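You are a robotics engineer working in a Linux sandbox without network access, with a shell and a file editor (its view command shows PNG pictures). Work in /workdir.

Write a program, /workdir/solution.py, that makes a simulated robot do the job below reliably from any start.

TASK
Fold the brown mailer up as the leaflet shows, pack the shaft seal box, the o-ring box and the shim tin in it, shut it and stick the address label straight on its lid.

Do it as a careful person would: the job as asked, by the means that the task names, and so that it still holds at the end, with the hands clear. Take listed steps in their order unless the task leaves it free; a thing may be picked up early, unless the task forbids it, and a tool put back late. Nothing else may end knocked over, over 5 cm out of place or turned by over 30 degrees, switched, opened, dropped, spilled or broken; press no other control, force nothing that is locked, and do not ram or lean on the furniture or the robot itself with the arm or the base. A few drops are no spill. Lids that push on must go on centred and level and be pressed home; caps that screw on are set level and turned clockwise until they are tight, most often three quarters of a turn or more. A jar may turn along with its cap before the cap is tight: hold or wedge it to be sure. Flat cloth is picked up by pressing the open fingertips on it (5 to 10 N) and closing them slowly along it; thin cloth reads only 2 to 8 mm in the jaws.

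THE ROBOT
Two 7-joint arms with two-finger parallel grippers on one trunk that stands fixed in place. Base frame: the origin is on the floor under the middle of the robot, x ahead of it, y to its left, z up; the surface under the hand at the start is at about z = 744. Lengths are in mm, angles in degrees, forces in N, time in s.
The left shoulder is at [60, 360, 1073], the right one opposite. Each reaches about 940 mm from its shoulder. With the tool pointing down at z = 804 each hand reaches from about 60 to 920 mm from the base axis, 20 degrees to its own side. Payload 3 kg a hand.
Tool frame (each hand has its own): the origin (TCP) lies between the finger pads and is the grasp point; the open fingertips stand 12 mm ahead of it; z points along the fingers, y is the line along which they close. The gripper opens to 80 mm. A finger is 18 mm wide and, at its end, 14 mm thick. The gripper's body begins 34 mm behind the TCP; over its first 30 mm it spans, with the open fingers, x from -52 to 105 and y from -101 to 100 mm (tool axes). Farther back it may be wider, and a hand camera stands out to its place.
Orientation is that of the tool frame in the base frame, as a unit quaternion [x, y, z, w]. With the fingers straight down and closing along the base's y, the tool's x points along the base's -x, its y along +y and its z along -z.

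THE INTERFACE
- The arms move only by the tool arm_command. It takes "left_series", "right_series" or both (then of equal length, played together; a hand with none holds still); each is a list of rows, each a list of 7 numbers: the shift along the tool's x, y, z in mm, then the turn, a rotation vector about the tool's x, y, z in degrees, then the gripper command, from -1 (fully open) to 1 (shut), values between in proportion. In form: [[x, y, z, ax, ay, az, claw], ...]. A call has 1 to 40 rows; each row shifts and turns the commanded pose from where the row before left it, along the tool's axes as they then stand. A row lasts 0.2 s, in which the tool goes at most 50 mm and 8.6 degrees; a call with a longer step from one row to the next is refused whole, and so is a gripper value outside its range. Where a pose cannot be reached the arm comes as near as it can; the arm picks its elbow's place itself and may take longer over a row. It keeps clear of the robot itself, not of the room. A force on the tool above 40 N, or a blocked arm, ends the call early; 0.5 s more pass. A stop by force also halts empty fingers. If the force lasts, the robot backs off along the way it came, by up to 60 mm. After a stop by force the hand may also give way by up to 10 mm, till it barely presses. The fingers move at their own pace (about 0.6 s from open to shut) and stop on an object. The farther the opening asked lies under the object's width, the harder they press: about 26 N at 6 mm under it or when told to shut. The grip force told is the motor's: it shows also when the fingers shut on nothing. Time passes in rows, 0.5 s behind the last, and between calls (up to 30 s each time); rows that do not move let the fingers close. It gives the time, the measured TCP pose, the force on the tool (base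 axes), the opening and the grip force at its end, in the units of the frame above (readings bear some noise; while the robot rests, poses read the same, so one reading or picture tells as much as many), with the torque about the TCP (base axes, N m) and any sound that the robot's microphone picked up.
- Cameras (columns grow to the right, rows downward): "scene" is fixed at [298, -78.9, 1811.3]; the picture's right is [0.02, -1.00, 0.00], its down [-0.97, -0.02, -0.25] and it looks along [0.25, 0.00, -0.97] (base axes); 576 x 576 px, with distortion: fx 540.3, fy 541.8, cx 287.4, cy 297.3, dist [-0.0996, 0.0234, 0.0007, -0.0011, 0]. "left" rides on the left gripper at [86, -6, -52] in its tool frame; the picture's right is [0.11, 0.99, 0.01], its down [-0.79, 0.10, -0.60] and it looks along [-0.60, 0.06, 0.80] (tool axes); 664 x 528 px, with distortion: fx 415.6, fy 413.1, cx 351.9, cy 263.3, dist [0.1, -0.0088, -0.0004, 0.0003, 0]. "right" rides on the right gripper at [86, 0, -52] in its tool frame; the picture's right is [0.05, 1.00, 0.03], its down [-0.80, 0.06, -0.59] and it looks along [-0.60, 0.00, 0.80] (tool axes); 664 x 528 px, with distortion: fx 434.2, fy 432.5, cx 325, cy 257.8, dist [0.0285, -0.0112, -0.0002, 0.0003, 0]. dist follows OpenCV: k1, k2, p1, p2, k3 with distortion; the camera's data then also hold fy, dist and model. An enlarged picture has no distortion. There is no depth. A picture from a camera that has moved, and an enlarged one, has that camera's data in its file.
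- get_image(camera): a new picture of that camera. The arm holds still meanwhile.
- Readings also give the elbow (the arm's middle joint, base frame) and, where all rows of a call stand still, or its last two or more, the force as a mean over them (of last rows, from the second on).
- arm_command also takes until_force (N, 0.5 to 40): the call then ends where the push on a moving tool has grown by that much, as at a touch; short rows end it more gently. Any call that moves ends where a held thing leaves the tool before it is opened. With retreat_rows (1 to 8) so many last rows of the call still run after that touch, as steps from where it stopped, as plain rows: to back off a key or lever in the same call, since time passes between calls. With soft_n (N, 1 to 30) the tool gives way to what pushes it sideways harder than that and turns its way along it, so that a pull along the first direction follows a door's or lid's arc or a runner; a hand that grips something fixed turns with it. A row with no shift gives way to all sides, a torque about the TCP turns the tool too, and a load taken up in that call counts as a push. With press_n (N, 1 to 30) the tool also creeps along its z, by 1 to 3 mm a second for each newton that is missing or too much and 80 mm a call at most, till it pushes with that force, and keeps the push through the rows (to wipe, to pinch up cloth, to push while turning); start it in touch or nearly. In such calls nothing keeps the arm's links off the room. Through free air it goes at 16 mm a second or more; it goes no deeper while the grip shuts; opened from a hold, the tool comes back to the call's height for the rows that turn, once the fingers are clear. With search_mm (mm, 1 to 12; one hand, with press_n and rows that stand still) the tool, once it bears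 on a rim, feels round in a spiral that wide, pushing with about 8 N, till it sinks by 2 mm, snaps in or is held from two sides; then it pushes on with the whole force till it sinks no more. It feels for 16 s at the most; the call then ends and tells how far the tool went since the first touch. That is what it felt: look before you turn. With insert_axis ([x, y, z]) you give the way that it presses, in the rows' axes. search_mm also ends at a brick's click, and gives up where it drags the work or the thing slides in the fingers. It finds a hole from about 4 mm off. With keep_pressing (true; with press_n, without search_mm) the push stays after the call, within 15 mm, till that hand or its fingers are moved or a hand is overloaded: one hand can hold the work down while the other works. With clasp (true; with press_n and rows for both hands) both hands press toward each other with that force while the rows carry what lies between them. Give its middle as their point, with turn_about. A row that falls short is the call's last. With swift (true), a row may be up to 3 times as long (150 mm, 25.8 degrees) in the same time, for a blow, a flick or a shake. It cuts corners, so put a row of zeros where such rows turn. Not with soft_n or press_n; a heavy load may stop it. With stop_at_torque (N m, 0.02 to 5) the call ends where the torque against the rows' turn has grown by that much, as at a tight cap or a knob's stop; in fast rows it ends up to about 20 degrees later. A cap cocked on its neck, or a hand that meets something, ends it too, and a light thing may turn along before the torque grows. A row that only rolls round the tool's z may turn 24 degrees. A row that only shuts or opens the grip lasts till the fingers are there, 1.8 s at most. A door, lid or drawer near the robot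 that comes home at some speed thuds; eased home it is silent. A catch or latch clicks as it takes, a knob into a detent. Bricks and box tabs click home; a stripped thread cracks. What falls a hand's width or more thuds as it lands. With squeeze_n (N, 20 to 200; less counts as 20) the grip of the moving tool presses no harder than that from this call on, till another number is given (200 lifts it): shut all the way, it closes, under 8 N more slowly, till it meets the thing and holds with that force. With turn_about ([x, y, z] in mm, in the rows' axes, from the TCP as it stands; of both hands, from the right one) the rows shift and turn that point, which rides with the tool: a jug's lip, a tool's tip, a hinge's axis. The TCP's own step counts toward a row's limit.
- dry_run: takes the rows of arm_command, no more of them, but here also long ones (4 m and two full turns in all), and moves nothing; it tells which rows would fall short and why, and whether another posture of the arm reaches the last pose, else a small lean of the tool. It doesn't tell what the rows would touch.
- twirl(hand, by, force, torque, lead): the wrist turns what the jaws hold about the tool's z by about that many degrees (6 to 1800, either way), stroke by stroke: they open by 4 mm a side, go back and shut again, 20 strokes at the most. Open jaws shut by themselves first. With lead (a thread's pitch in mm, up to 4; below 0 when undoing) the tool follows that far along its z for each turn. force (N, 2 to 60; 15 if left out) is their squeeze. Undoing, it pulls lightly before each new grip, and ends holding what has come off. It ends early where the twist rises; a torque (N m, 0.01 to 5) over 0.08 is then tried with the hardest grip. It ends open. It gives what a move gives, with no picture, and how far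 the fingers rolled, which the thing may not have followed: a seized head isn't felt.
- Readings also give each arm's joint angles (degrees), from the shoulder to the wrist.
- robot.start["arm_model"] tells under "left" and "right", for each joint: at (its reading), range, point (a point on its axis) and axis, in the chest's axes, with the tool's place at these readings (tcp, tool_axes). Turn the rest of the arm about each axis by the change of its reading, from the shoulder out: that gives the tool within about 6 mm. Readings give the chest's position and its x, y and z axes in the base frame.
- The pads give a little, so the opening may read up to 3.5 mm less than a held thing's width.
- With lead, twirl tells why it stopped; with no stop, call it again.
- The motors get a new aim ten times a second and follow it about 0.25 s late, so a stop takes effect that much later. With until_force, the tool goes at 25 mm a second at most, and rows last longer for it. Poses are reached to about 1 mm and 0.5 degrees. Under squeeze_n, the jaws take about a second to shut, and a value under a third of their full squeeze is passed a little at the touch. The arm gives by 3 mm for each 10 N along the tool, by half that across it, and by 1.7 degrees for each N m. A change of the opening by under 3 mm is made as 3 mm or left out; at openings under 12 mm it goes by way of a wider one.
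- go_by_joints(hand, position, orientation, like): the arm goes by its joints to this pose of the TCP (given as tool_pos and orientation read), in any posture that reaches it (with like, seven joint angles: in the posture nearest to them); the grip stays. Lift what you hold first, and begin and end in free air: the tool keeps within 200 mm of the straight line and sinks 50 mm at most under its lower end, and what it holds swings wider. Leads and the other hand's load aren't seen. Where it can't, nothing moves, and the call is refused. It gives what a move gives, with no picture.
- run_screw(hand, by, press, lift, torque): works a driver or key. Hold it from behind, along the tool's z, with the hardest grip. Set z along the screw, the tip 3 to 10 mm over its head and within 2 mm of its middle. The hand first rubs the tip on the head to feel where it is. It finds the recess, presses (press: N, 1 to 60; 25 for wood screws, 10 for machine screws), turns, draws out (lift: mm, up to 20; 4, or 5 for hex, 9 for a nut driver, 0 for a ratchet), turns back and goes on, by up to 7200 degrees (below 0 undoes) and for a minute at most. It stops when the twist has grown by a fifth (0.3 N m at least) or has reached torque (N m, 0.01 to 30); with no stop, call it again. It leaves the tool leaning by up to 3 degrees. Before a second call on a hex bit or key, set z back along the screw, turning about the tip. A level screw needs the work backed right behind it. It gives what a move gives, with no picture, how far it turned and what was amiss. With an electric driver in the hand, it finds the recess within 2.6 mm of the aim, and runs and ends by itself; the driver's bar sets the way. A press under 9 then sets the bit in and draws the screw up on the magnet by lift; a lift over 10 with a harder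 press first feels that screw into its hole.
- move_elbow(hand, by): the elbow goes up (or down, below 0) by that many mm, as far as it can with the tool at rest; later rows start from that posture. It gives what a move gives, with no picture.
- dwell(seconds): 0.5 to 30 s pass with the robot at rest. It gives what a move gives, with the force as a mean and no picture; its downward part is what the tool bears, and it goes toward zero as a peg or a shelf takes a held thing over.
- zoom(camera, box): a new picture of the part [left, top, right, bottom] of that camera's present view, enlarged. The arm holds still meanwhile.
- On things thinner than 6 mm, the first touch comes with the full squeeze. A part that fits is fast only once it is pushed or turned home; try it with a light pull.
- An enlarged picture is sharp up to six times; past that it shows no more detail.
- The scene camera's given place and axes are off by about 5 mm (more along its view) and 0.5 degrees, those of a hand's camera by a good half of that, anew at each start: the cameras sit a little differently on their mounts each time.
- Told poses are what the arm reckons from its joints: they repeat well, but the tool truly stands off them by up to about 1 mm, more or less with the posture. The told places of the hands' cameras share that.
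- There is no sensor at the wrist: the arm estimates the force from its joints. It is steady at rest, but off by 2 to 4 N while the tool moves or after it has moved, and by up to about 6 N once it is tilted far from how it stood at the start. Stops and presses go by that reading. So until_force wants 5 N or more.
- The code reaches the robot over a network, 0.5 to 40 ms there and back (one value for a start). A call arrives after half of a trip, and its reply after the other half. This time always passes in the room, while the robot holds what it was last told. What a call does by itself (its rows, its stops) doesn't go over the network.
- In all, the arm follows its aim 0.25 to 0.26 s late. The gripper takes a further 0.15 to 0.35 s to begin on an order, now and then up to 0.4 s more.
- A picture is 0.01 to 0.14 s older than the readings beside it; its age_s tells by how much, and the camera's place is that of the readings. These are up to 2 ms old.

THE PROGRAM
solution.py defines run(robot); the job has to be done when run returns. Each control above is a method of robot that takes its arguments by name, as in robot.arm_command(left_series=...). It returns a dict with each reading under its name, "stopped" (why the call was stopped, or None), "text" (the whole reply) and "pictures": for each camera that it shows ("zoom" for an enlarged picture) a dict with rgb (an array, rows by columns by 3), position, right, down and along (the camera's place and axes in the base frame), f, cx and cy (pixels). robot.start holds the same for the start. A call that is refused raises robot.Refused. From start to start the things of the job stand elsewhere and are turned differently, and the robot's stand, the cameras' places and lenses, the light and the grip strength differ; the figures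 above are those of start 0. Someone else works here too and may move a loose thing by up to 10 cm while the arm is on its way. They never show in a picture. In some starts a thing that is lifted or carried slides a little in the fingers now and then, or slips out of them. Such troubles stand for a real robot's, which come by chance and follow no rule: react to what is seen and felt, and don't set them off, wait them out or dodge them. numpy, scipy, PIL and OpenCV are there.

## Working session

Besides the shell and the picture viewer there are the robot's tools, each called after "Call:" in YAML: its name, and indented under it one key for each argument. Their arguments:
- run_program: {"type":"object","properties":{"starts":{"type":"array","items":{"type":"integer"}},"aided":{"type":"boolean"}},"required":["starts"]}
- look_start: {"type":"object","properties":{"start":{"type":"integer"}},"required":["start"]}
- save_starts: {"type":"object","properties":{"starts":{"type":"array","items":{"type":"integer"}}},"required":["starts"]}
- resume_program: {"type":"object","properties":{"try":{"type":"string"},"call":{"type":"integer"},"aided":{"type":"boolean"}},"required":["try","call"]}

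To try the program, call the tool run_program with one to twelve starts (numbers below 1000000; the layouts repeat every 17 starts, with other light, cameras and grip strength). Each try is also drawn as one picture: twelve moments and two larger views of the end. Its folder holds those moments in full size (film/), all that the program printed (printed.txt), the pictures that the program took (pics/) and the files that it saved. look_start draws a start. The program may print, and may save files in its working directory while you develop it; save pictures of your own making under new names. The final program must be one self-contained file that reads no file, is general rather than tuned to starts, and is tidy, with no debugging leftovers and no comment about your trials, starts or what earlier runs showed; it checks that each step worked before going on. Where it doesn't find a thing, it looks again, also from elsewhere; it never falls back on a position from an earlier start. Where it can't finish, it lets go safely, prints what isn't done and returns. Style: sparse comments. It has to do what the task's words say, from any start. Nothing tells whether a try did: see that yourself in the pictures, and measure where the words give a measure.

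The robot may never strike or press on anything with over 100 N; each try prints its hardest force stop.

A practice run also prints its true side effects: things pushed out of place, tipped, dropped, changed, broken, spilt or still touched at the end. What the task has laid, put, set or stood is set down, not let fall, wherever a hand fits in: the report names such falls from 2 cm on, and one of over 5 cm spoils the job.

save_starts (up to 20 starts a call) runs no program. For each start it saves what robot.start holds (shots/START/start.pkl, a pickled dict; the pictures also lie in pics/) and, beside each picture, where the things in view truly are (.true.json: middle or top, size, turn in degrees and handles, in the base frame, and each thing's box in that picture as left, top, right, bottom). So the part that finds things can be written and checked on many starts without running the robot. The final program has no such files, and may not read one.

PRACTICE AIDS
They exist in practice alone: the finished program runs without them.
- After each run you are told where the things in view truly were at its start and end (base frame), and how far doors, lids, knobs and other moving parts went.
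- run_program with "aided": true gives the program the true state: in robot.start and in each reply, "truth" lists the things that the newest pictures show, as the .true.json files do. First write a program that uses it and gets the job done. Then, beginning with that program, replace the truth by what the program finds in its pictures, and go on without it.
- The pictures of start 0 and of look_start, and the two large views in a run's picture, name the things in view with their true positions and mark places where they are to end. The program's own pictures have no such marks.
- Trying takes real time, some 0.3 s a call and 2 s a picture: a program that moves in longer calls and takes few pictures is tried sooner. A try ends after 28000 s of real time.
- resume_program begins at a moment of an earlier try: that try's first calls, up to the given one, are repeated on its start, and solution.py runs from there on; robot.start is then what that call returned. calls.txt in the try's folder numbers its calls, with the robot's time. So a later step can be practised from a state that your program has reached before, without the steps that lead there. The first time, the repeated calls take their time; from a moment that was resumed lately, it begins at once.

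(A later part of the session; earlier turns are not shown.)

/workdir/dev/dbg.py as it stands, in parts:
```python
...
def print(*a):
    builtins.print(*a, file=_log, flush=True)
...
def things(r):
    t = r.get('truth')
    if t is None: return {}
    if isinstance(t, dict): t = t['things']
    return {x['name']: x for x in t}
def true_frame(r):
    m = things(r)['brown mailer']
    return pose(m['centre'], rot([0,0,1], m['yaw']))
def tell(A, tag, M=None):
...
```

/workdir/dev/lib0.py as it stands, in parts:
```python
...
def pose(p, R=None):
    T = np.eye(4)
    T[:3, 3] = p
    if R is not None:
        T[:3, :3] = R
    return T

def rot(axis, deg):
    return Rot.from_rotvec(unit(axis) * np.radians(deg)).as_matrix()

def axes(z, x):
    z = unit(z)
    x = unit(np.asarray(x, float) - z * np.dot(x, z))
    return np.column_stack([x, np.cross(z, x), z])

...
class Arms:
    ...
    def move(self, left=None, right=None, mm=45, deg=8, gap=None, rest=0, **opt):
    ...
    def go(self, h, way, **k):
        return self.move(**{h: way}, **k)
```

Call:
run_program:
  starts: [14]
  aided: true

```text
start 14: the program ran to its end; ended at 69 s after 29 calls; force stops 0; side effects: none; picture: runs/014_start14/film.png
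truly, at the start (base frame, mm): brown mailer middle [509.0, -57.0, 746.0], turned -81.0 degrees; shaft seal box middle [648.0, 323.0, 754.0], turned 12.0 degrees; brown mailer inside top [512.0, -56.0, 747.0], turned -81.0 degrees; o-ring box middle [796.0, 110.0, 752.0], turned 170.0 degrees; shim tin middle [636.0, 228.0, 753.0], turned 161.0 degrees; address label middle [618.0, -300.0, 819.0], turned -106.0 degrees; label feeder middle [656.0, -311.0, 782.0], turned -106.0 degrees; brown mailer right inner wall middle [539.0, -249.0, 746.0], turned to 0.0 degrees (shut 90.0, open 0.0); brown mailer right wall top middle [533.0, -215.0, 746.0], turned to 0.0 degrees (shut 90.0, open 0.0); brown mailer right outer wall middle [528.0, -180.0, 746.0], turned to -0.0 degrees (shut 90.0, open 0.0); brown mailer right back ear middle [615.0, -158.0, 746.0], turned to 0.0 degrees (shut 90.0, open 0.0); brown mailer right front ear middle [439.0, -186.0, 746.0], turned to -0.0 degrees (shut 90.0, open 0.0); brown mailer right lid wing middle [703.0, -133.0, 746.0], turned to 0.0 degrees (shut 90.0, open 0.0); brown mailer back wall middle [598.0, -43.0, 746.0], turned to -0.0 degrees (shut 90.0, open 0.0); brown mailer left inner wall middle [478.0, 135.0, 746.0], turned to 0.0 degrees (shut 90.0, open 0.0); brown mailer front wall middle [419.0, -71.0, 746.0], turned to 0.0 degrees (shut 90.0, open 0.0)
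truly, at the end (base frame, mm): brown mailer middle [517.0, -54.0, 746.0], turned -79.0 degrees; shaft seal box middle [648.0, 323.0, 754.0], turned 12.0 degrees; brown mailer inside top [521.0, -54.0, 747.0], turned -79.0 degrees; o-ring box middle [796.0, 110.0, 752.0], turned 170.0 degrees; shim tin middle [636.0, 228.0, 753.0], turned 161.0 degrees; address label middle [618.0, -300.0, 819.0], turned -106.0 degrees; brown mailer front wall middle [428.0, -71.0, 752.0], turned to 11.3 degrees (shut 90.0, open 0.0); brown mailer right front ear middle [451.0, -185.0, 752.0], turned to 0.0 degrees (shut 90.0, open 0.0); brown mailer left front ear middle [408.0, 44.0, 752.0], turned to 0.0 degrees (shut 90.0, open 0.0); brown mailer left inner wall middle [481.0, 136.0, 747.0], turned to -0.0 degrees (shut 90.0, open 0.0); brown mailer right outer wall middle [539.0, -177.0, 746.0], turned to 0.0 degrees (shut 90.0, open 0.0); brown mailer left wall top middle [487.0, 103.0, 746.0], turned to -0.0 degrees (shut 90.0, open 0.0); brown mailer right wall top middle [546.0, -212.0, 746.0], turned to -0.0 degrees (shut 90.0, open 0.0); brown mailer left outer wall middle [494.0, 68.0, 746.0], turned to 0.6 degrees (shut 90.0, open 0.0); brown mailer left back ear middle [583.0, 76.0, 746.0], turned to 0.4 degrees (shut 90.0, open 0.0); brown mailer right inner wall middle [552.0, -245.0, 746.0], turned to -0.0 degrees (shut 90.0, open 0.0)
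truly, parts that move: brown mailer right inner wall turns from 90 (shut) to 0 (open) degrees: 0 at the start, 0 to 0 on the way, -0 at the end; brown mailer right wall top turns from 90 (shut) to 0 (open) degrees: 0 at the start, 0 to 0 on the way, -0 at the end; brown mailer right outer wall turns from 90 (shut) to 0 (open) degrees: -0 at the start, -0 to 0.1 on the way, 0 at the end; brown mailer right back ear turns from 90 (shut) to 0 (open) degrees: 0 at the start, 0 to 0.1 on the way, 0.1 at the end; brown mailer right front ear turns from 90 (shut) to 0 (open) degrees: -0 at the start, -0 to -0 on the way, 0 at the end; brown mailer right lid wing turns from 90 (shut) to 0 (open) degrees: 0 at the start, 0 to 0 on the way, 0 at the end; brown mailer back wall turns from 90 (shut) to 0 (open) degrees: -0 at the start, -0 to -0 on the way, -0 at the end; brown mailer left inner wall turns from 90 (shut) to 0 (open) degrees: 0 at the start, 0 to 0 on the way, -0 at the end
```

```bash
cd /workdir; cat $(ls -d runs/* | tail -1)/log.txt
```

```text
pad        t11 M[509, -57, 746] y-81 t0 | l[-208.8 -120.   -13.6] f[-0.4  0.5  0.1] g0 r[186.8   1.4 281.9] f[ 0.6 -0.1  0.6] g80 |  
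pad        t14 M[509, -57, 746] y-81 t0 | l[-217.2 -119.7  -13.8] f[ 0.  -0.6  0.3] g0 r[186.8   1.4 281.9] f[0.5 0.  0.6] g80 |  
pad        t17 M[509, -57, 746] y-81 t0 | l[-225.3 -120.4  -13.8] f[-0.1 -1.  -0.1] g0 r[186.8   1.4 281.9] f[0.6 0.  0.7] g80 |  
outer      t28 M[509, -57, 746] y-81 t0 | l[-209.7 -120.1  -14.3] f[-1.6 -0.4  1.8] g0 r[186.7   1.5 281.9] f[-0.4  1.   0.5] g80 |  
outer      t31 M[509, -57, 746] y-81 t0 | l[-216.7 -120.3  -14.1] f[-0.7 -1.5  0.9] g0 r[186.7   1.5 281.9] f[-0.5  1.   0.4] g80 |  
outer      t34 M[509, -57, 746] y-81 t0 | l[-224.8 -120.3  -14. ] f[0.5 0.2 0.5] g0 r[186.8   1.5 281.9] f[-0.4  1.1  0.5] g80 |  
above      t40 M[509, -57, 746] y-81 t0 | l[-5.5 41.8 11.9] f[-1.7 -0.9  0.5] g80 r[  34.2 -144.3    9.8] f[-0.4 -0.7 -0.2] g0 |  
[7.5, 45.7, 33.0, 117.7, 33.5, 2.3, 93.6] [20.0, 20.4, 17.1, 148.0, 89.5, 17.7, 28.9]
z0 -1.6637519465494304
press      t48 M[509, -57, 746] y-81 t0 | l[-5.6 42.   6. ] f[-4.9 -3.9 18.8] g80 r[  33.9 -144.4    2.6] f[-0.8 -1.2 -0.7] g0 |  
y-122.0    t50 M[509, -57, 746] y-81 t0 | l[-5.6 42.   6. ] f[-4.9 -3.9 18.8] g80 r[  33.2 -136.1    3.6] f[-0.8 -0.6 -0.8] g0 |  
y-109.0    t52 M[516, -55, 746] y-80 t0 | l[-6.5 45.3  6. ] f[-6.5  1.7 16.9] g80 r[  34.5 -125.9    3.4] f[ 1.7 -9.5 -0.3] g0 |  
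a10        t54 M[517, -55, 746] y-80 t0 | l[-6.5 45.4  6. ] f[-6.4  1.8 17. ] g80 r[  34.7 -125.    11.3] f[ 2.  -9.2 -1.4] g0 | F=7 
a20        t56 M[517, -55, 746] y-80 t0 | l[-6.6 45.6  6. ] f[-5.9  2.3 17.2] g79 r[  34.8 -122.9   19.4] f[ 3.4 -9.7 -2.8] g0 | F=14 
a30        t58 M[517, -55, 746] y-80 t0 | l[-6.6 45.6  6. ] f[-5.8  2.4 17. ] g79 r[  34.6 -119.1   27.5] f[  2.8 -11.6  -0.2] g0 | F=23 
a45        t59 M[518, -54, 746] y-79 t0 | l[-6.7 45.7  6. ] f[-5.2  2.6 16.8] g79 r[  34.4 -111.9   38.8] f[  4.3 -13.5   1.3] g0 | F=35 
a60        t61 M[518, -54, 746] y-79 t0 | l[-6.5 45.6  6. ] f[-5.2  2.3 17.8] g79 r[ 33.2 -98.2  46.5] f[ 0.5 -1.8 -0.5] g0 | F=11 Lo=1 
a75        t63 M[518, -54, 746] y-79 t0 | l[-6.5 45.5  6. ] f[-5.2  2.2 17.8] g79 r[ 33.7 -86.4  51.4] f[-0.1 -1.8  0.4] g0 | F=11 Lo=1 
off        t64 M[517, -54, 746] y-79 t0 | l[-6.5 45.3  6. ] f[-5.6  1.5 18. ] g79 r[  33.8 -111.4   75.9] f[ 1.5 -1.5  1.6] g0 | F=11 Lo=1 
```

```bash
cd /workdir; cat > dev/e6.py <<'EOF'
def run(robot):
    A = Arms(robot)
    M = true_frame(robot.start)
    def tip(p, z=(0,0,-1), x=(0,-1,0), c=(0,0,12)):
        R = axes(z,x)
        return M @ pose(np.array(p,float)-R@c, R)
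    zz=(0.6,0,-1); xx=(1,0,0)
    X=45
    def scoop(a, r, al=28, lean=25):
        R = rot([1,0,0],al) @ rot([0,1,0],lean) @ axes((0,0,-1),(-1,0,0))
        a=np.radians(a); d=np.array([0,-np.cos(a),np.sin(a)])
        return M @ pose(np.array([X,-59,0])+r*d-R@[0,-40,12],R)
    A.move(left=tip([-5,70,120],zz,xx), right=pose([0,0,60])@scoop(7,80), gap=80)
    A.move(left=tip([-5,70,12],zz,xx), right=scoop(7,80))
    A.move(left=tip([-5,70,-5],zz,xx), mm=1, until_force=6)
    A.move(left=pose([0,0,-8])@A.aim['left'], rest=3); tell(A,'press',M); print(A.r['left_joint angles'],A.r['right_joint angles'])
    A.move(right=scoop(10,53),mm=3,rest=2); tell(A,'in',M)
    a0=10
    for a in (20,35,50,65,80):
        A.move(right=[scoop(b,np.interp(b,[10,40],[53,46]),np.interp(b,[30,80],[28,15])) for b in np.linspace(a0,a,5)[1:]], rest=2); tell(A,'a%d'%a,M); a0=a
    A.move(right=scoop(30,85),mm=4, rest=2); tell(A,'off',M)
    A.move(left=[pose([0,0,80])@A.aim['left'], tip([-250,45,200])], right=pose([0,0,70])@A.aim['right'])
    M=true_frame(A.r); f=things(A.r)['brown mailer front wall']['now']
    if f<25: return
    def grip(a, r=44):
        a=np.radians(a); d=np.array([0,-np.cos(a),np.sin(a)])
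        return tip(np.array([40,-59,0])+r*d, -d, (-1,0,0))
    a=max(f,60)
    A.go('right',grip(a,100),gap=80); print(A.r['right_joint angles'])
    A.go('right',grip(a)); tell(A,'straddle',M)
    A.go('right',grip(a),gap=0,rest=4); tell(A,'pinch',M)
    for b in (90,105,120,128):
        A.go('right',[grip(x) for x in np.linspace(a,b,10)[1:]], rest=2); tell(A,'b%d'%b,M); print(A.r['right_wrist_torque'])
        A.go('right',grip(b),gap=80,rest=5); tell(A,'open',M); print(A.r['right_wrist_torque'])
        M=true_frame(A.r); a=max(60,things(A.r)['brown mailer front wall']['now'])
        A.go('right',grip(a)); tell(A,'free',M)
        if b<128:
            A.go('right',grip(a),gap=0,rest=4)
    A.go('right',grip(a,130)); tell(A,'away',M)
    A.r=robot.dwell(seconds=20); tell(A,'dwell',M)
EOF
cat dev/lib0.py dev/dbg.py dev/e6.py > solution.py
```

```text
(no output)
```

Call:
resume_program:
  try: "014_start14"
  call: 29
  aided: true

```text
start 14: the program ran to its end; ended at 158 s after 32 calls; force stops 0; side effects: none; picture: runs/015_start14/film.png
truly, at the start (base frame, mm): brown mailer middle [509.0, -57.0, 746.0], turned -81.0 degrees; shaft seal box middle [648.0, 323.0, 754.0], turned 12.0 degrees; brown mailer inside top [512.0, -56.0, 747.0], turned -81.0 degrees; o-ring box middle [796.0, 110.0, 752.0], turned 170.0 degrees; shim tin middle [636.0, 228.0, 753.0], turned 161.0 degrees; address label middle [618.0, -300.0, 819.0], turned -106.0 degrees; label feeder middle [656.0, -311.0, 782.0], turned -106.0 degrees; brown mailer right inner wall middle [539.0, -249.0, 746.0], turned to 0.0 degrees (shut 90.0, open 0.0); brown mailer right wall top middle [533.0, -215.0, 746.0], turned to 0.0 degrees (shut 90.0, open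 0.0); brown mailer right outer wall middle [528.0, -180.0, 746.0], turned to -0.0 degrees (shut 90.0, open 0.0); brown mailer right back ear middle [615.0, -158.0, 746.0], turned to 0.0 degrees (shut 90.0, open 0.0); brown mailer right front ear middle [439.0, -186.0, 746.0], turned to -0.0 degrees (shut 90.0, open 0.0); brown mailer right lid wing middle [703.0, -133.0, 746.0], turned to 0.0 degrees (shut 90.0, open 0.0); brown mailer back wall middle [598.0, -43.0, 746.0], turned to -0.0 degrees (shut 90.0, open 0.0); brown mailer left inner wall middle [478.0, 135.0, 746.0], turned to 0.0 degrees (shut 90.0, open 0.0); brown mailer front wall middle [419.0, -71.0, 746.0], turned to 0.0 degrees (shut 90.0, open 0.0)
truly, at the end (base frame, mm): brown mailer middle [566.0, -21.0, 746.0], turned -89.0 degrees; shaft seal box middle [648.0, 323.0, 754.0], turned 12.0 degrees; brown mailer inside top [570.0, -21.0, 747.0], turned -89.0 degrees; o-ring box middle [816.0, 114.0, 752.0], turned -174.0 degrees; shim tin middle [636.0, 228.0, 753.0], turned 161.0 degrees; address label middle [618.0, -300.0, 819.0], turned -106.0 degrees; brown mailer front wall middle [495.0, -22.0, 774.0], turned to 66.2 degrees (shut 90.0, open 0.0); brown mailer right front ear middle [497.0, -138.0, 773.0], turned to -0.0 degrees (shut 90.0, open 0.0); brown mailer right outer wall middle [568.0, -146.0, 746.0], turned to 0.2 degrees (shut 90.0, open 0.0); brown mailer left front ear middle [493.0, 94.0, 773.0], turned to 0.0 degrees (shut 90.0, open 0.0); brown mailer right wall top middle [568.0, -181.0, 746.0], turned to 0.1 degrees (shut 90.0, open 0.0); brown mailer back wall middle [657.0, -20.0, 746.0], turned to -0.0 degrees (shut 90.0, open 0.0); brown mailer left inner wall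 middle [563.0, 173.0, 746.0], turned to 0.0 degrees (shut 90.0, open 0.0); brown mailer right inner wall middle [569.0, -215.0, 746.0], turned to 0.1 degrees (shut 90.0, open 0.0); brown mailer right back ear middle [657.0, -136.0, 746.0], turned to 0.2 degrees (shut 90.0, open 0.0); brown mailer left wall top middle [564.0, 139.0, 746.0], turned to 0.0 degrees (shut 90.0, open 0.0)
truly, parts that move: brown mailer right inner wall turns from 90 (shut) to 0 (open) degrees: 0 at the start, 0 to 0.1 on the way, 0.1 at the end; brown mailer right wall top turns from 90 (shut) to 0 (open) degrees: 0 at the start, 0 to 0.1 on the way, 0.1 at the end; brown mailer right outer wall turns from 90 (shut) to 0 (open) degrees: -0 at the start, -0 to 0.3 on the way, 0.2 at the end; brown mailer right back ear turns from 90 (shut) to 0 (open) degrees: 0 at the start, 0 to 0.2 on the way, 0.2 at the end; brown mailer right front ear turns from 90 (shut) to 0 (open) degrees: -0 at the start, -0 to -0 on the way, -0 at the end; brown mailer right lid wing turns from 90 (shut) to 0 (open) degrees: 0 at the start, 0 to 0.1 on the way, 0.1 at the end; brown mailer back wall turns from 90 (shut) to 0 (open) degrees: -0 at the start, -0 to 1.8 on the way, -0 at the end; brown mailer left inner wall turns from 90 (shut) to 0 (open) degrees: 0 at the start, 0 to 0 on the way, 0 at the end
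```

```bash
cd /workdir; cat $(ls -d runs/* | tail -1)/log.txt
```

```text
press      t77 M[517, -55, 746] y-80 t0 | l[-4.7 72.   6. ] f[-4.4 -5.2 18.2] g80 r[  44.6 -104.9   28.2] f[ 0.4 -1.2 -0.2] g80 | F=11 Lo=1 
[41.6, 43.4, -4.8, 106.5, 78.1, 23.3, 68.0] [118.5, 62.7, -68.0, 153.8, 139.2, 62.4, 18.1]
in         t80 M[520, -55, 746] y-79 t0 | l[-4.7 74.3  5.9] f[-0.9  0.8 15.5] g80 r[ 45.7 -78.4  28.4] f[ 0.5 -7.2  0.8] g80 | F=16 
a20        t82 M[520, -55, 746] y-79 t0 | l[-4.8 74.7  5.9] f[-0.4  1.9 14.7] g80 r[ 45.5 -73.8  36.3] f[ 1.7 -8.1  0. ] g80 | F=25 
a35        t83 M[521, -55, 746] y-79 t0 | l[-5.1 75.   5.8] f[-0.2  2.4 14.6] g80 r[ 45.6 -65.2  44.9] f[  1.  -10.7   1.7] g80 | F=37 
a50        t85 M[521, -55, 746] y-79 t0 | l[-5.1 75.   5.8] f[ 0.   2.3 14.5] g80 r[ 45.4 -53.6  50.6] f[ 0.2 -6.5 -1.2] g80 | F=51 
a65        t87 M[521, -55, 746] y-79 t0 | l[-5.1 75.   5.8] f[-0.2  2.3 14.7] g80 r[ 45.3 -42.3  54.6] f[-0.4 -5.3  0.2] g80 | F=63 
a80        t88 M[521, -55, 746] y-79 t0 | l[-5.1 75.   5.8] f[-0.2  2.2 14.7] g80 r[ 45.2 -30.2  55.1] f[ 0.4 -4.9  1.9] g80 | F=75 
off        t93 M[521, -55, 746] y-79 t0 | l[-5.1 75.   5.8] f[-0.2  2.1 14.8] g80 r[ 44.9 -97.6  61.7] f[-1.5 -0.4 -1.6] g80 | F=36 
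[136.2, 67.2, -72.7, 152.2, 115.3, 35.8, 51.2]
straddle   t99 M[520, -54, 746] y-79 t0 | l[-251.4   41.3  199. ] f[-0.  -1.1  0.3] g80 r[ 40.9 -81.2  37.8] f[-1.2 -0.1  1.2] g80 | F=36 
pinch      t101 M[525, -44, 746] y-79 t0 | l[-251.4   41.3  199. ] f[-0.1 -1.   0. ] g80 r[ 41.1 -80.6  40.4] f[0.2 2.4 6. ] g3 | F=56 
b90        t104 M[523, -43, 746] y-79 t0 | l[-251.4   41.3  199.1] f[-0.5 -1.2  0. ] g80 r[ 40.8 -57.2  49. ] f[ 0.8  0.8 11.9] g2 | F=87 
[-0.68, -0.34, 0.12]
open       t107 M[542, -36, 746] y-84 t0 | l[-251.4   41.3  199. ] f[-0.7 -1.5  0. ] g80 r[ 40.7 -57.2  48.8] f[-0.2  1.2 -0.8] g80 | F=44 
[-0.26, 0.17, 0.05]
free       t108 M[542, -36, 746] y-84 t0 | l[-238.4   -4.5  198.9] f[-1.  -0.6  0.6] g80 r[ 40.3 -80.9  38.2] f[-0.5 -1.8 -0.8] g80 | F=44 
b105       t114 M[542, -30, 746] y-84 t0 | l[-238.4   -4.5  199. ] f[-1.5 -1.1  0. ] g80 r[ 41.2 -47.5  44.7] f[-1.8 -0.6  3. ] g2 | F=104 
[-0.58, -0.07, 0.28]
open       t116 M[564, -23, 746] y-89 t0 | l[-238.4   -4.5  199. ] f[-1.6 -1.1  0. ] g80 r[ 40.7 -47.6  43.1] f[-0.3 -1.1  1.1] g80 | F=52 
[-0.17, -0.1, 0.3]
free       t118 M[564, -23, 746] y-89 t0 | l[-224.5  -47.5  198.9] f[-0.6 -0.9  0. ] g80 r[ 40.6 -80.6  38.2] f[-1.2  0.   0.4] g80 | F=52 
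b120       t123 M[565, -22, 746] y-89 t0 | l[-224.4  -47.5  199. ] f[-0.4 -2.   0.7] g80 r[ 40.  -37.2  38.6] f[ 0.8 -2.9  2.4] g3 | F=119 
[-0.26, -0.42, 0.26]
open       t126 M[565, -22, 749] y-89 t2 | l[-224.5  -47.5  199. ] f[-0.4 -2.   0.7] g80 r[ 39.6 -36.9  38.4] f[ 0.4 -3.7  0. ] g80 | F=81 B=2 
[-0.09, -0.32, 0.17]
free       t127 M[565, -21, 746] y-89 t0 | l[-223.5  -48.5  195.9] f[-0.  -1.7 -0.3] g80 r[ 40.  -65.8  43.6] f[-1.1 -0.7  0.2] g80 | F=60 
b128       t132 M[564, -22, 746] y-89 t0 | l[-223.4  -48.5  196. ] f[-1.4 -0.8  0.4] g80 r[ 40.8 -32.2  35.2] f[ 1.5 -1.  -1.1] g2 | F=127 
[0.09, -0.03, 0.11]
open       t135 M[566, -21, 746] y-89 t0 | l[-223.5  -48.5  196. ] f[-1.1 -0.8  0.3] g80 r[ 40.3 -31.8  34.8] f[-0.5 -1.3  0.9] g80 | F=87 
[0.02, 0.02, 0.26]
free       t137 M[566, -21, 746] y-89 t0 | l[-222.5  -49.5  198.9] f[-0.7 -0.3 -0.2] g80 r[ 40.1 -61.   44.3] f[-1.2  0.3  0.5] g80 | F=66 
away       t138 M[566, -21, 746] y-89 t0 | l[-222.6  -49.5  198.9] f[-0.8 -1.2  0.2] g80 r[ 40.7 -66.3 129.6] f[-0.2 -0.6 -0.7] g80 | F=66 
dwell      t158 M[566, -21, 746] y-89 t0 | l[-222.5  -49.5  199. ] f[-0.8 -1.3  0.2] g80 r[ 40.6 -66.3 129.5] f[-0.5 -0.9 -0.6] g80 | F=66 
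```

```bash
cd /workdir; tail -3 runs/015_start14/calls.txt; cat > dev/e7.py <<'EOF'
def run(robot):
    A = Arms(robot)
    M = true_frame(robot.start)
    def tip(p, z=(0,0,-1), x=(0,-1,0), c=(0,0,12)):
        R = axes(z,x)
        return M @ pose(np.array(p,float)-R@c, R)
    def grip(a, r=44):
        a=np.radians(a); d=np.array([0,-np.cos(a),np.sin(a)])
        return tip(np.array([40,-59,0])+r*d, -d, (-1,0,0))
    a=66
    A.go('right',grip(a),gap=30); A.go('right',grip(a),gap=0,rest=4)
    A.go('right',[grip(x) for x in np.linspace(a,127,10)[1:]], rest=2); tell(A,'b127',M); print(A.r['right_wrist_torque'])
    for i in range(2):
        A.r=robot.dwell(seconds=30); tell(A,'dwell',M); print(A.r['right_wrist_torque'])
    A.go('right',[grip(x) for x in np.linspace(127,75,10)[1:]], rest=2); tell(A,'back',M); print(A.r['right_wrist_torque'])
    A.go('right',grip(75),gap=60,rest=5); tell(A,'open',M); print(A.r['right_wrist_torque'])
    M=true_frame(A.r)
    A.go('right',[grip(75,110),tip([40,-130,110],x=(-1,0,0))],gap=0)
    zz=(0.6,0,-1); xx=(1,0,0)
    A.move(left=tip([0,175,120],zz,xx))
    A.move(left=tip([0,175,12],zz,xx))
    A.move(left=tip([0,175,-5],zz,xx), mm=1, until_force=6)
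    A.move(left=pose([0,0,-8])@A.aim['left'], rest=3); tell(A,'press',M)
    def push(a,r=52):
        a=np.radians(a); d=np.array([0,-np.cos(a),np.sin(a)]); n=np.array([0,-np.sin(a),-np.cos(a)])
        return tip(np.array([40,-59,0])+r*d+1.5*n,(-0.4,0,-1),(-1,0,0),(-9,14,12))
    A.go('right',push(45)); a0=45
    for a in (90,120,135,150,165,174):
        A.move(right=[push(b) for b in np.linspace(a0,a,5)[1:]], rest=2); tell(A,'a%d'%a,M); a0=a
    for a in (150,120,100,80,50):
        A.move(right=[push(b) for b in np.linspace(a0,a,5)[1:]], rest=2); tell(A,'a%d'%a,M); a0=a
    A.r=robot.dwell(seconds=30); tell(A,'dwell',M)
EOF
cat dev/lib0.py dev/dbg.py dev/e7.py > solution.py
```

```text
59 136.6 s arm_command
60 137.5 s arm_command
61 158.0 s dwell
```

Call:
resume_program:
  try: "015_start14"
  call: 61
  aided: true

```text
start 14: the program ran to its end; ended at 292 s after 25 calls; force stops 0; side effects: so mailer back is still touched; so mailer lid is still touched; picture: runs/016_start14/film.png
truly, at the start (base frame, mm): brown mailer middle [509.0, -57.0, 746.0], turned -81.0 degrees; shaft seal box middle [648.0, 323.0, 754.0], turned 12.0 degrees; brown mailer inside top [512.0, -56.0, 747.0], turned -81.0 degrees; o-ring box middle [796.0, 110.0, 752.0], turned 170.0 degrees; shim tin middle [636.0, 228.0, 753.0], turned 161.0 degrees; address label middle [618.0, -300.0, 819.0], turned -106.0 degrees; label feeder middle [656.0, -311.0, 782.0], turned -106.0 degrees; brown mailer right inner wall middle [539.0, -249.0, 746.0], turned to 0.0 degrees (shut 90.0, open 0.0); brown mailer right wall top middle [533.0, -215.0, 746.0], turned to 0.0 degrees (shut 90.0, open 0.0); brown mailer right outer wall middle [528.0, -180.0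, 746.0], turned to -0.0 degrees (shut 90.0, open 0.0); brown mailer right back ear middle [615.0, -158.0, 746.0], turned to 0.0 degrees (shut 90.0, open 0.0); brown mailer right front ear middle [439.0, -186.0, 746.0], turned to -0.0 degrees (shut 90.0, open 0.0); brown mailer right lid wing middle [703.0, -133.0, 746.0], turned to 0.0 degrees (shut 90.0, open 0.0); brown mailer back wall middle [598.0, -43.0, 746.0], turned to -0.0 degrees (shut 90.0, open 0.0); brown mailer left inner wall middle [478.0, 135.0, 746.0], turned to 0.0 degrees (shut 90.0, open 0.0); brown mailer front wall middle [419.0, -71.0, 746.0], turned to 0.0 degrees (shut 90.0, open 0.0)
truly, at the end (base frame, mm): brown mailer middle [567.0, -21.0, 746.0], turned -89.0 degrees; shaft seal box middle [648.0, 323.0, 754.0], turned 12.0 degrees; brown mailer inside top [571.0, -21.0, 747.0], turned -89.0 degrees; o-ring box middle [817.0, 114.0, 752.0], turned -174.0 degrees; shim tin middle [636.0, 228.0, 753.0], turned 161.0 degrees; address label middle [618.0, -300.0, 819.0], turned -106.0 degrees; brown mailer lid middle [747.0, -19.0, 746.0], turned to 0.0 degrees (shut 90.0, open 0.0); brown mailer front wall middle [507.0, -21.0, 777.0], turned to 88.3 degrees (shut 90.0, open 0.0); brown mailer back wall middle [658.0, -20.0, 746.0], turned to -0.0 degrees (shut 90.0, open 0.0); brown mailer right front ear middle [498.0, -135.0, 776.0], turned to -23.9 degrees (shut 90.0, open 0.0); brown mailer tuck flap middle [832.0, -18.0, 746.0], turned to 0.0 degrees (shut 90.0, open 0.0); brown mailer right lid wing middle [749.0, -124.0, 746.0], turned to 0.3 degrees (shut 90.0, open 0.0); brown mailer left back ear middle [655.0, 96.0, 746.0], turned to 0.4 degrees (shut 90.0, open 0.0);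 brown mailer right outer wall middle [569.0, -146.0, 746.0], turned to 0.2 degrees (shut 90.0, open 0.0); brown mailer right back ear middle [658.0, -136.0, 746.0], turned to 0.3 degrees (shut 90.0, open 0.0); brown mailer right wall top middle [569.0, -181.0, 746.0], turned to 0.1 degrees (shut 90.0, open 0.0)
truly, parts that move: brown mailer right inner wall turns from 90 (shut) to 0 (open) degrees: 0 at the start, 0 to 0.1 on the way, 0.1 at the end; brown mailer right wall top turns from 90 (shut) to 0 (open) degrees: 0 at the start, 0 to 0.1 on the way, 0.1 at the end; brown mailer right outer wall turns from 90 (shut) to 0 (open) degrees: -0 at the start, -0 to 0.3 on the way, 0.2 at the end; brown mailer right back ear turns from 90 (shut) to 0 (open) degrees: 0 at the start, 0 to 0.3 on the way, 0.3 at the end; brown mailer right front ear turns from 90 (shut) to 0 (open) degrees: -0 at the start, -46.7 to -0 on the way, -23.9 at the end; brown mailer right lid wing turns from 90 (shut) to 0 (open) degrees: 0 at the start, 0 to 0.3 on the way, 0.3 at the end; brown mailer back wall turns from 90 (shut) to 0 (open) degrees: -0 at the start, -0 to 1.8 on the way, -0 at the end; brown mailer left inner wall turns from 90 (shut) to 0 (open) degrees: 0 at the start, 0 to 0 on the way, 0 at the end
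```

```bash
cd /workdir; cat $(ls -d runs/* | tail -1)/log.txt
```

```text
b127       t164 M[565, -20, 746] y-89 t0 | l[-222.3  -49.3  198.8] f[-1.6 -0.4  0.4] g80 r[ 38.8 -32.9  36.1] f[ 0.3 -1.8  2.7] g3 | F=127 
[-0.08, -0.26, 0.23]
dwell      t195 M[565, -20, 746] y-89 t0 | l[-222.4  -49.4  198.8] f[-1.6 -0.4  0.3] g80 r[ 38.9 -33.   36.1] f[ 0.4 -1.8  3.1] g3 | F=127 
[-0.04, -0.28, 0.18]
dwell      t225 M[565, -20, 746] y-89 t0 | l[-222.3  -49.4  198.8] f[-1.6 -0.4  0.2] g80 r[ 38.9 -33.   36.1] f[ 0.4 -1.9  3.1] g3 | F=127 
[-0.02, -0.29, 0.21]
back       t228 M[566, -20, 746] y-89 t0 | l[-222.4  -49.6  198.8] f[-0.8 -1.3 -0.4] g80 r[ 39.8 -70.8  44. ] f[-2.6 -1.2  3.8] g2 | F=75 
[-0.25, 0.01, 0.18]
open       t231 M[566, -21, 746] y-89 t0 | l[-222.4  -49.5  198.8] f[-0.8 -1.3 -0.4] g80 r[ 40.3 -70.9  44. ] f[-2.7 -1.3  0.3] g60 | F=75 
[-0.18, -0.06, -0.02]
press      t241 M[567, -21, 746] y-89 t0 | l[  0.3 175.5   5.5] f[-2.  -5.5 16.3] g80 r[  39.6 -129.9  110.9] f[-0.6  0.1  2.2] g0 | F=75 
a90        t244 M[567, -21, 746] y-89 t0 | l[  0.4 175.6   5.5] f[-1.9 -5.3 16.2] g80 r[ 31.4 -75.1  55.4] f[ 0.4 -1.2 -0.9] g0 | F=88 
a120       t245 M[567, -21, 746] y-89 t0 | l[  0.4 175.6   5.5] f[-1.9 -5.2 16.2] g80 r[ 31.6 -49.2  50.1] f[ 0.9 -2.3  0.8] g0 | F=117 
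a135       t247 M[567, -21, 746] y-89 t0 | l[  0.4 175.6   5.5] f[-1.8 -4.9 16. ] g80 r[ 31.6 -37.8  42.1] f[ 0.2 -2.5  3.1] g0 | F=132 
a150       t249 M[567, -21, 746] y-89 t0 | l[  0.7 175.9   5.9] f[-0.7 -2.4 15.3] g80 r[ 31.3 -30.8  34.3] f[-1.8 -9.7  9.4] g0 | F=142 eRF=-9 
a165       t251 M[567, -21, 746] y-89 t0 | l[  0.7 176.    5.9] f[ 0.6  0.6 14.3] g80 r[ 31.3 -26.5  26.9] f[ -1.9 -16.9  23.8] g0 | F=149 eRF=-26 
a174       t252 M[567, -21, 746] y-89 t0 | l[  0.7 176.    5.9] f[ 0.7  0.7 14.3] g80 r[ 31.3 -23.8  21.5] f[ -0.9 -16.5  27. ] g0 | F=155 eRF=-47 
a150       t254 M[567, -21, 746] y-89 t0 | l[  0.7 176.    5.9] f[-0.1 -1.6 15.5] g80 r[ 31.2 -28.2  31.9] f[-3.1  0.5  2.9] g0 | F=145 eRF=-30 
a120       t256 M[567, -21, 746] y-89 t0 | l[  0.7 176.    5.9] f[-0.1 -1.5 15.5] g80 r[ 31.2 -49.2  49.4] f[-1.5 -1.9  0.4] g0 | F=116 eRF=-24 
a100       t258 M[567, -21, 746] y-89 t0 | l[  0.7 176.    5.9] f[-0.1 -1.6 15.7] g80 r[ 31.8 -65.6  54.5] f[-0.9 -2.1  1. ] g0 | F=98 eRF=-24 
a80        t259 M[567, -21, 746] y-89 t0 | l[  0.7 176.    5.9] f[-0.1 -1.6 15.5] g80 r[ 31.5 -84.   54.3] f[ 0.2 -1.5 -0.2] g0 | F=88 eRF=-24 
a50        t261 M[567, -21, 746] y-89 t0 | l[  0.7 176.    5.9] f[-0.1 -1.5 15.5] g80 r[  31.5 -108.2   42.4] f[-0.9 -1.  -1.5] g0 | F=88 eRF=-24 
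dwell      t292 M[567, -21, 746] y-89 t0 | l[  0.7 176.1   5.9] f[-0.  -1.5 15.6] g80 r[  31.6 -108.2   42.4] f[-0.9 -1.1 -1.7] g0 | F=88 eRF=-24 
```

```bash
cd /workdir; cat > dev/vis0.py <<'EOF'
import numpy as np, cv2, pickle, json
def project(p, P):
    D = np.asarray(P,float) - p['position']
    z = D @ p['along']; x = D @ p['right']/z; y = D @ p['down']/z
    if p.get('dist') is not None:
        k1,k2,p1,p2,k3 = p['dist']; r2=x*x+y*y; k=1+r2*(k1+r2*(k2+r2*k3))
        x,y = x*k+2*p1*x*y+p2*(r2+2*x*x), y*k+p1*(r2+2*y*y)+2*p2*x*y
    return np.stack([p['f']*x+p['cx'], p.get('fy',p['f'])*y+p['cy']],-1)
def load(f):
    p=json.load(open(f[:-4]+'.json')); p={k:(np.array(v) if isinstance(v,list) else v) for k,v in p.items()}
    p['rgb']=cv2.imread(f)[:,:,::-1].copy(); return p
def truth(i):
    return {t['name']:t for t in json.load(open(f'shots/{i}/pics/000_scene.true.json'))['things']}
EOF
python3 - <<'EOF'
import sys; sys.path.insert(0,'dev')
from vis0 import *
ims=[]
for i in range(17):
    p=load(f'shots/{i}/pics/000_scene.png'); T=truth(i); z=T['brown mailer']['centre'][2]
    X,Y=np.meshgrid(np.arange(1050,150,-3.),np.arange(650,-600,-3.),indexing='ij')
    uv=project(p,np.stack([X,Y,np.full_like(X,z)],-1)).astype(np.float32)
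    im=cv2.remap(p['rgb'][:,:,::-1].copy(),uv[...,0],uv[...,1],cv2.INTER_LINEAR)
    for x in range(200,1001,100): cv2.line(im,(0,(1050-x)//3),(12,(1050-x)//3),(0,0,255)); cv2.putText(im,str(x),(14,(1050-x)//3+4),0,0.35,(0,0,255))
    for x in range(200,1001,100):
        for y in range(-400,601,200): cv2.circle(im,((650-y)//3,(1050-x)//3),2 if y==0 else 1,(0,0,255),-1)
    cv2.putText(im,str(i),(380,20),0,0.7,(0,0,255),2)
    ims.append(im)
ims+= [np.zeros_like(im)]*3
cv2.imwrite('tmp/a.png',np.vstack([np.hstack(ims[r*4:r*4+4]) for r in range(5)]))
EOF
```

```text
(no output)
```

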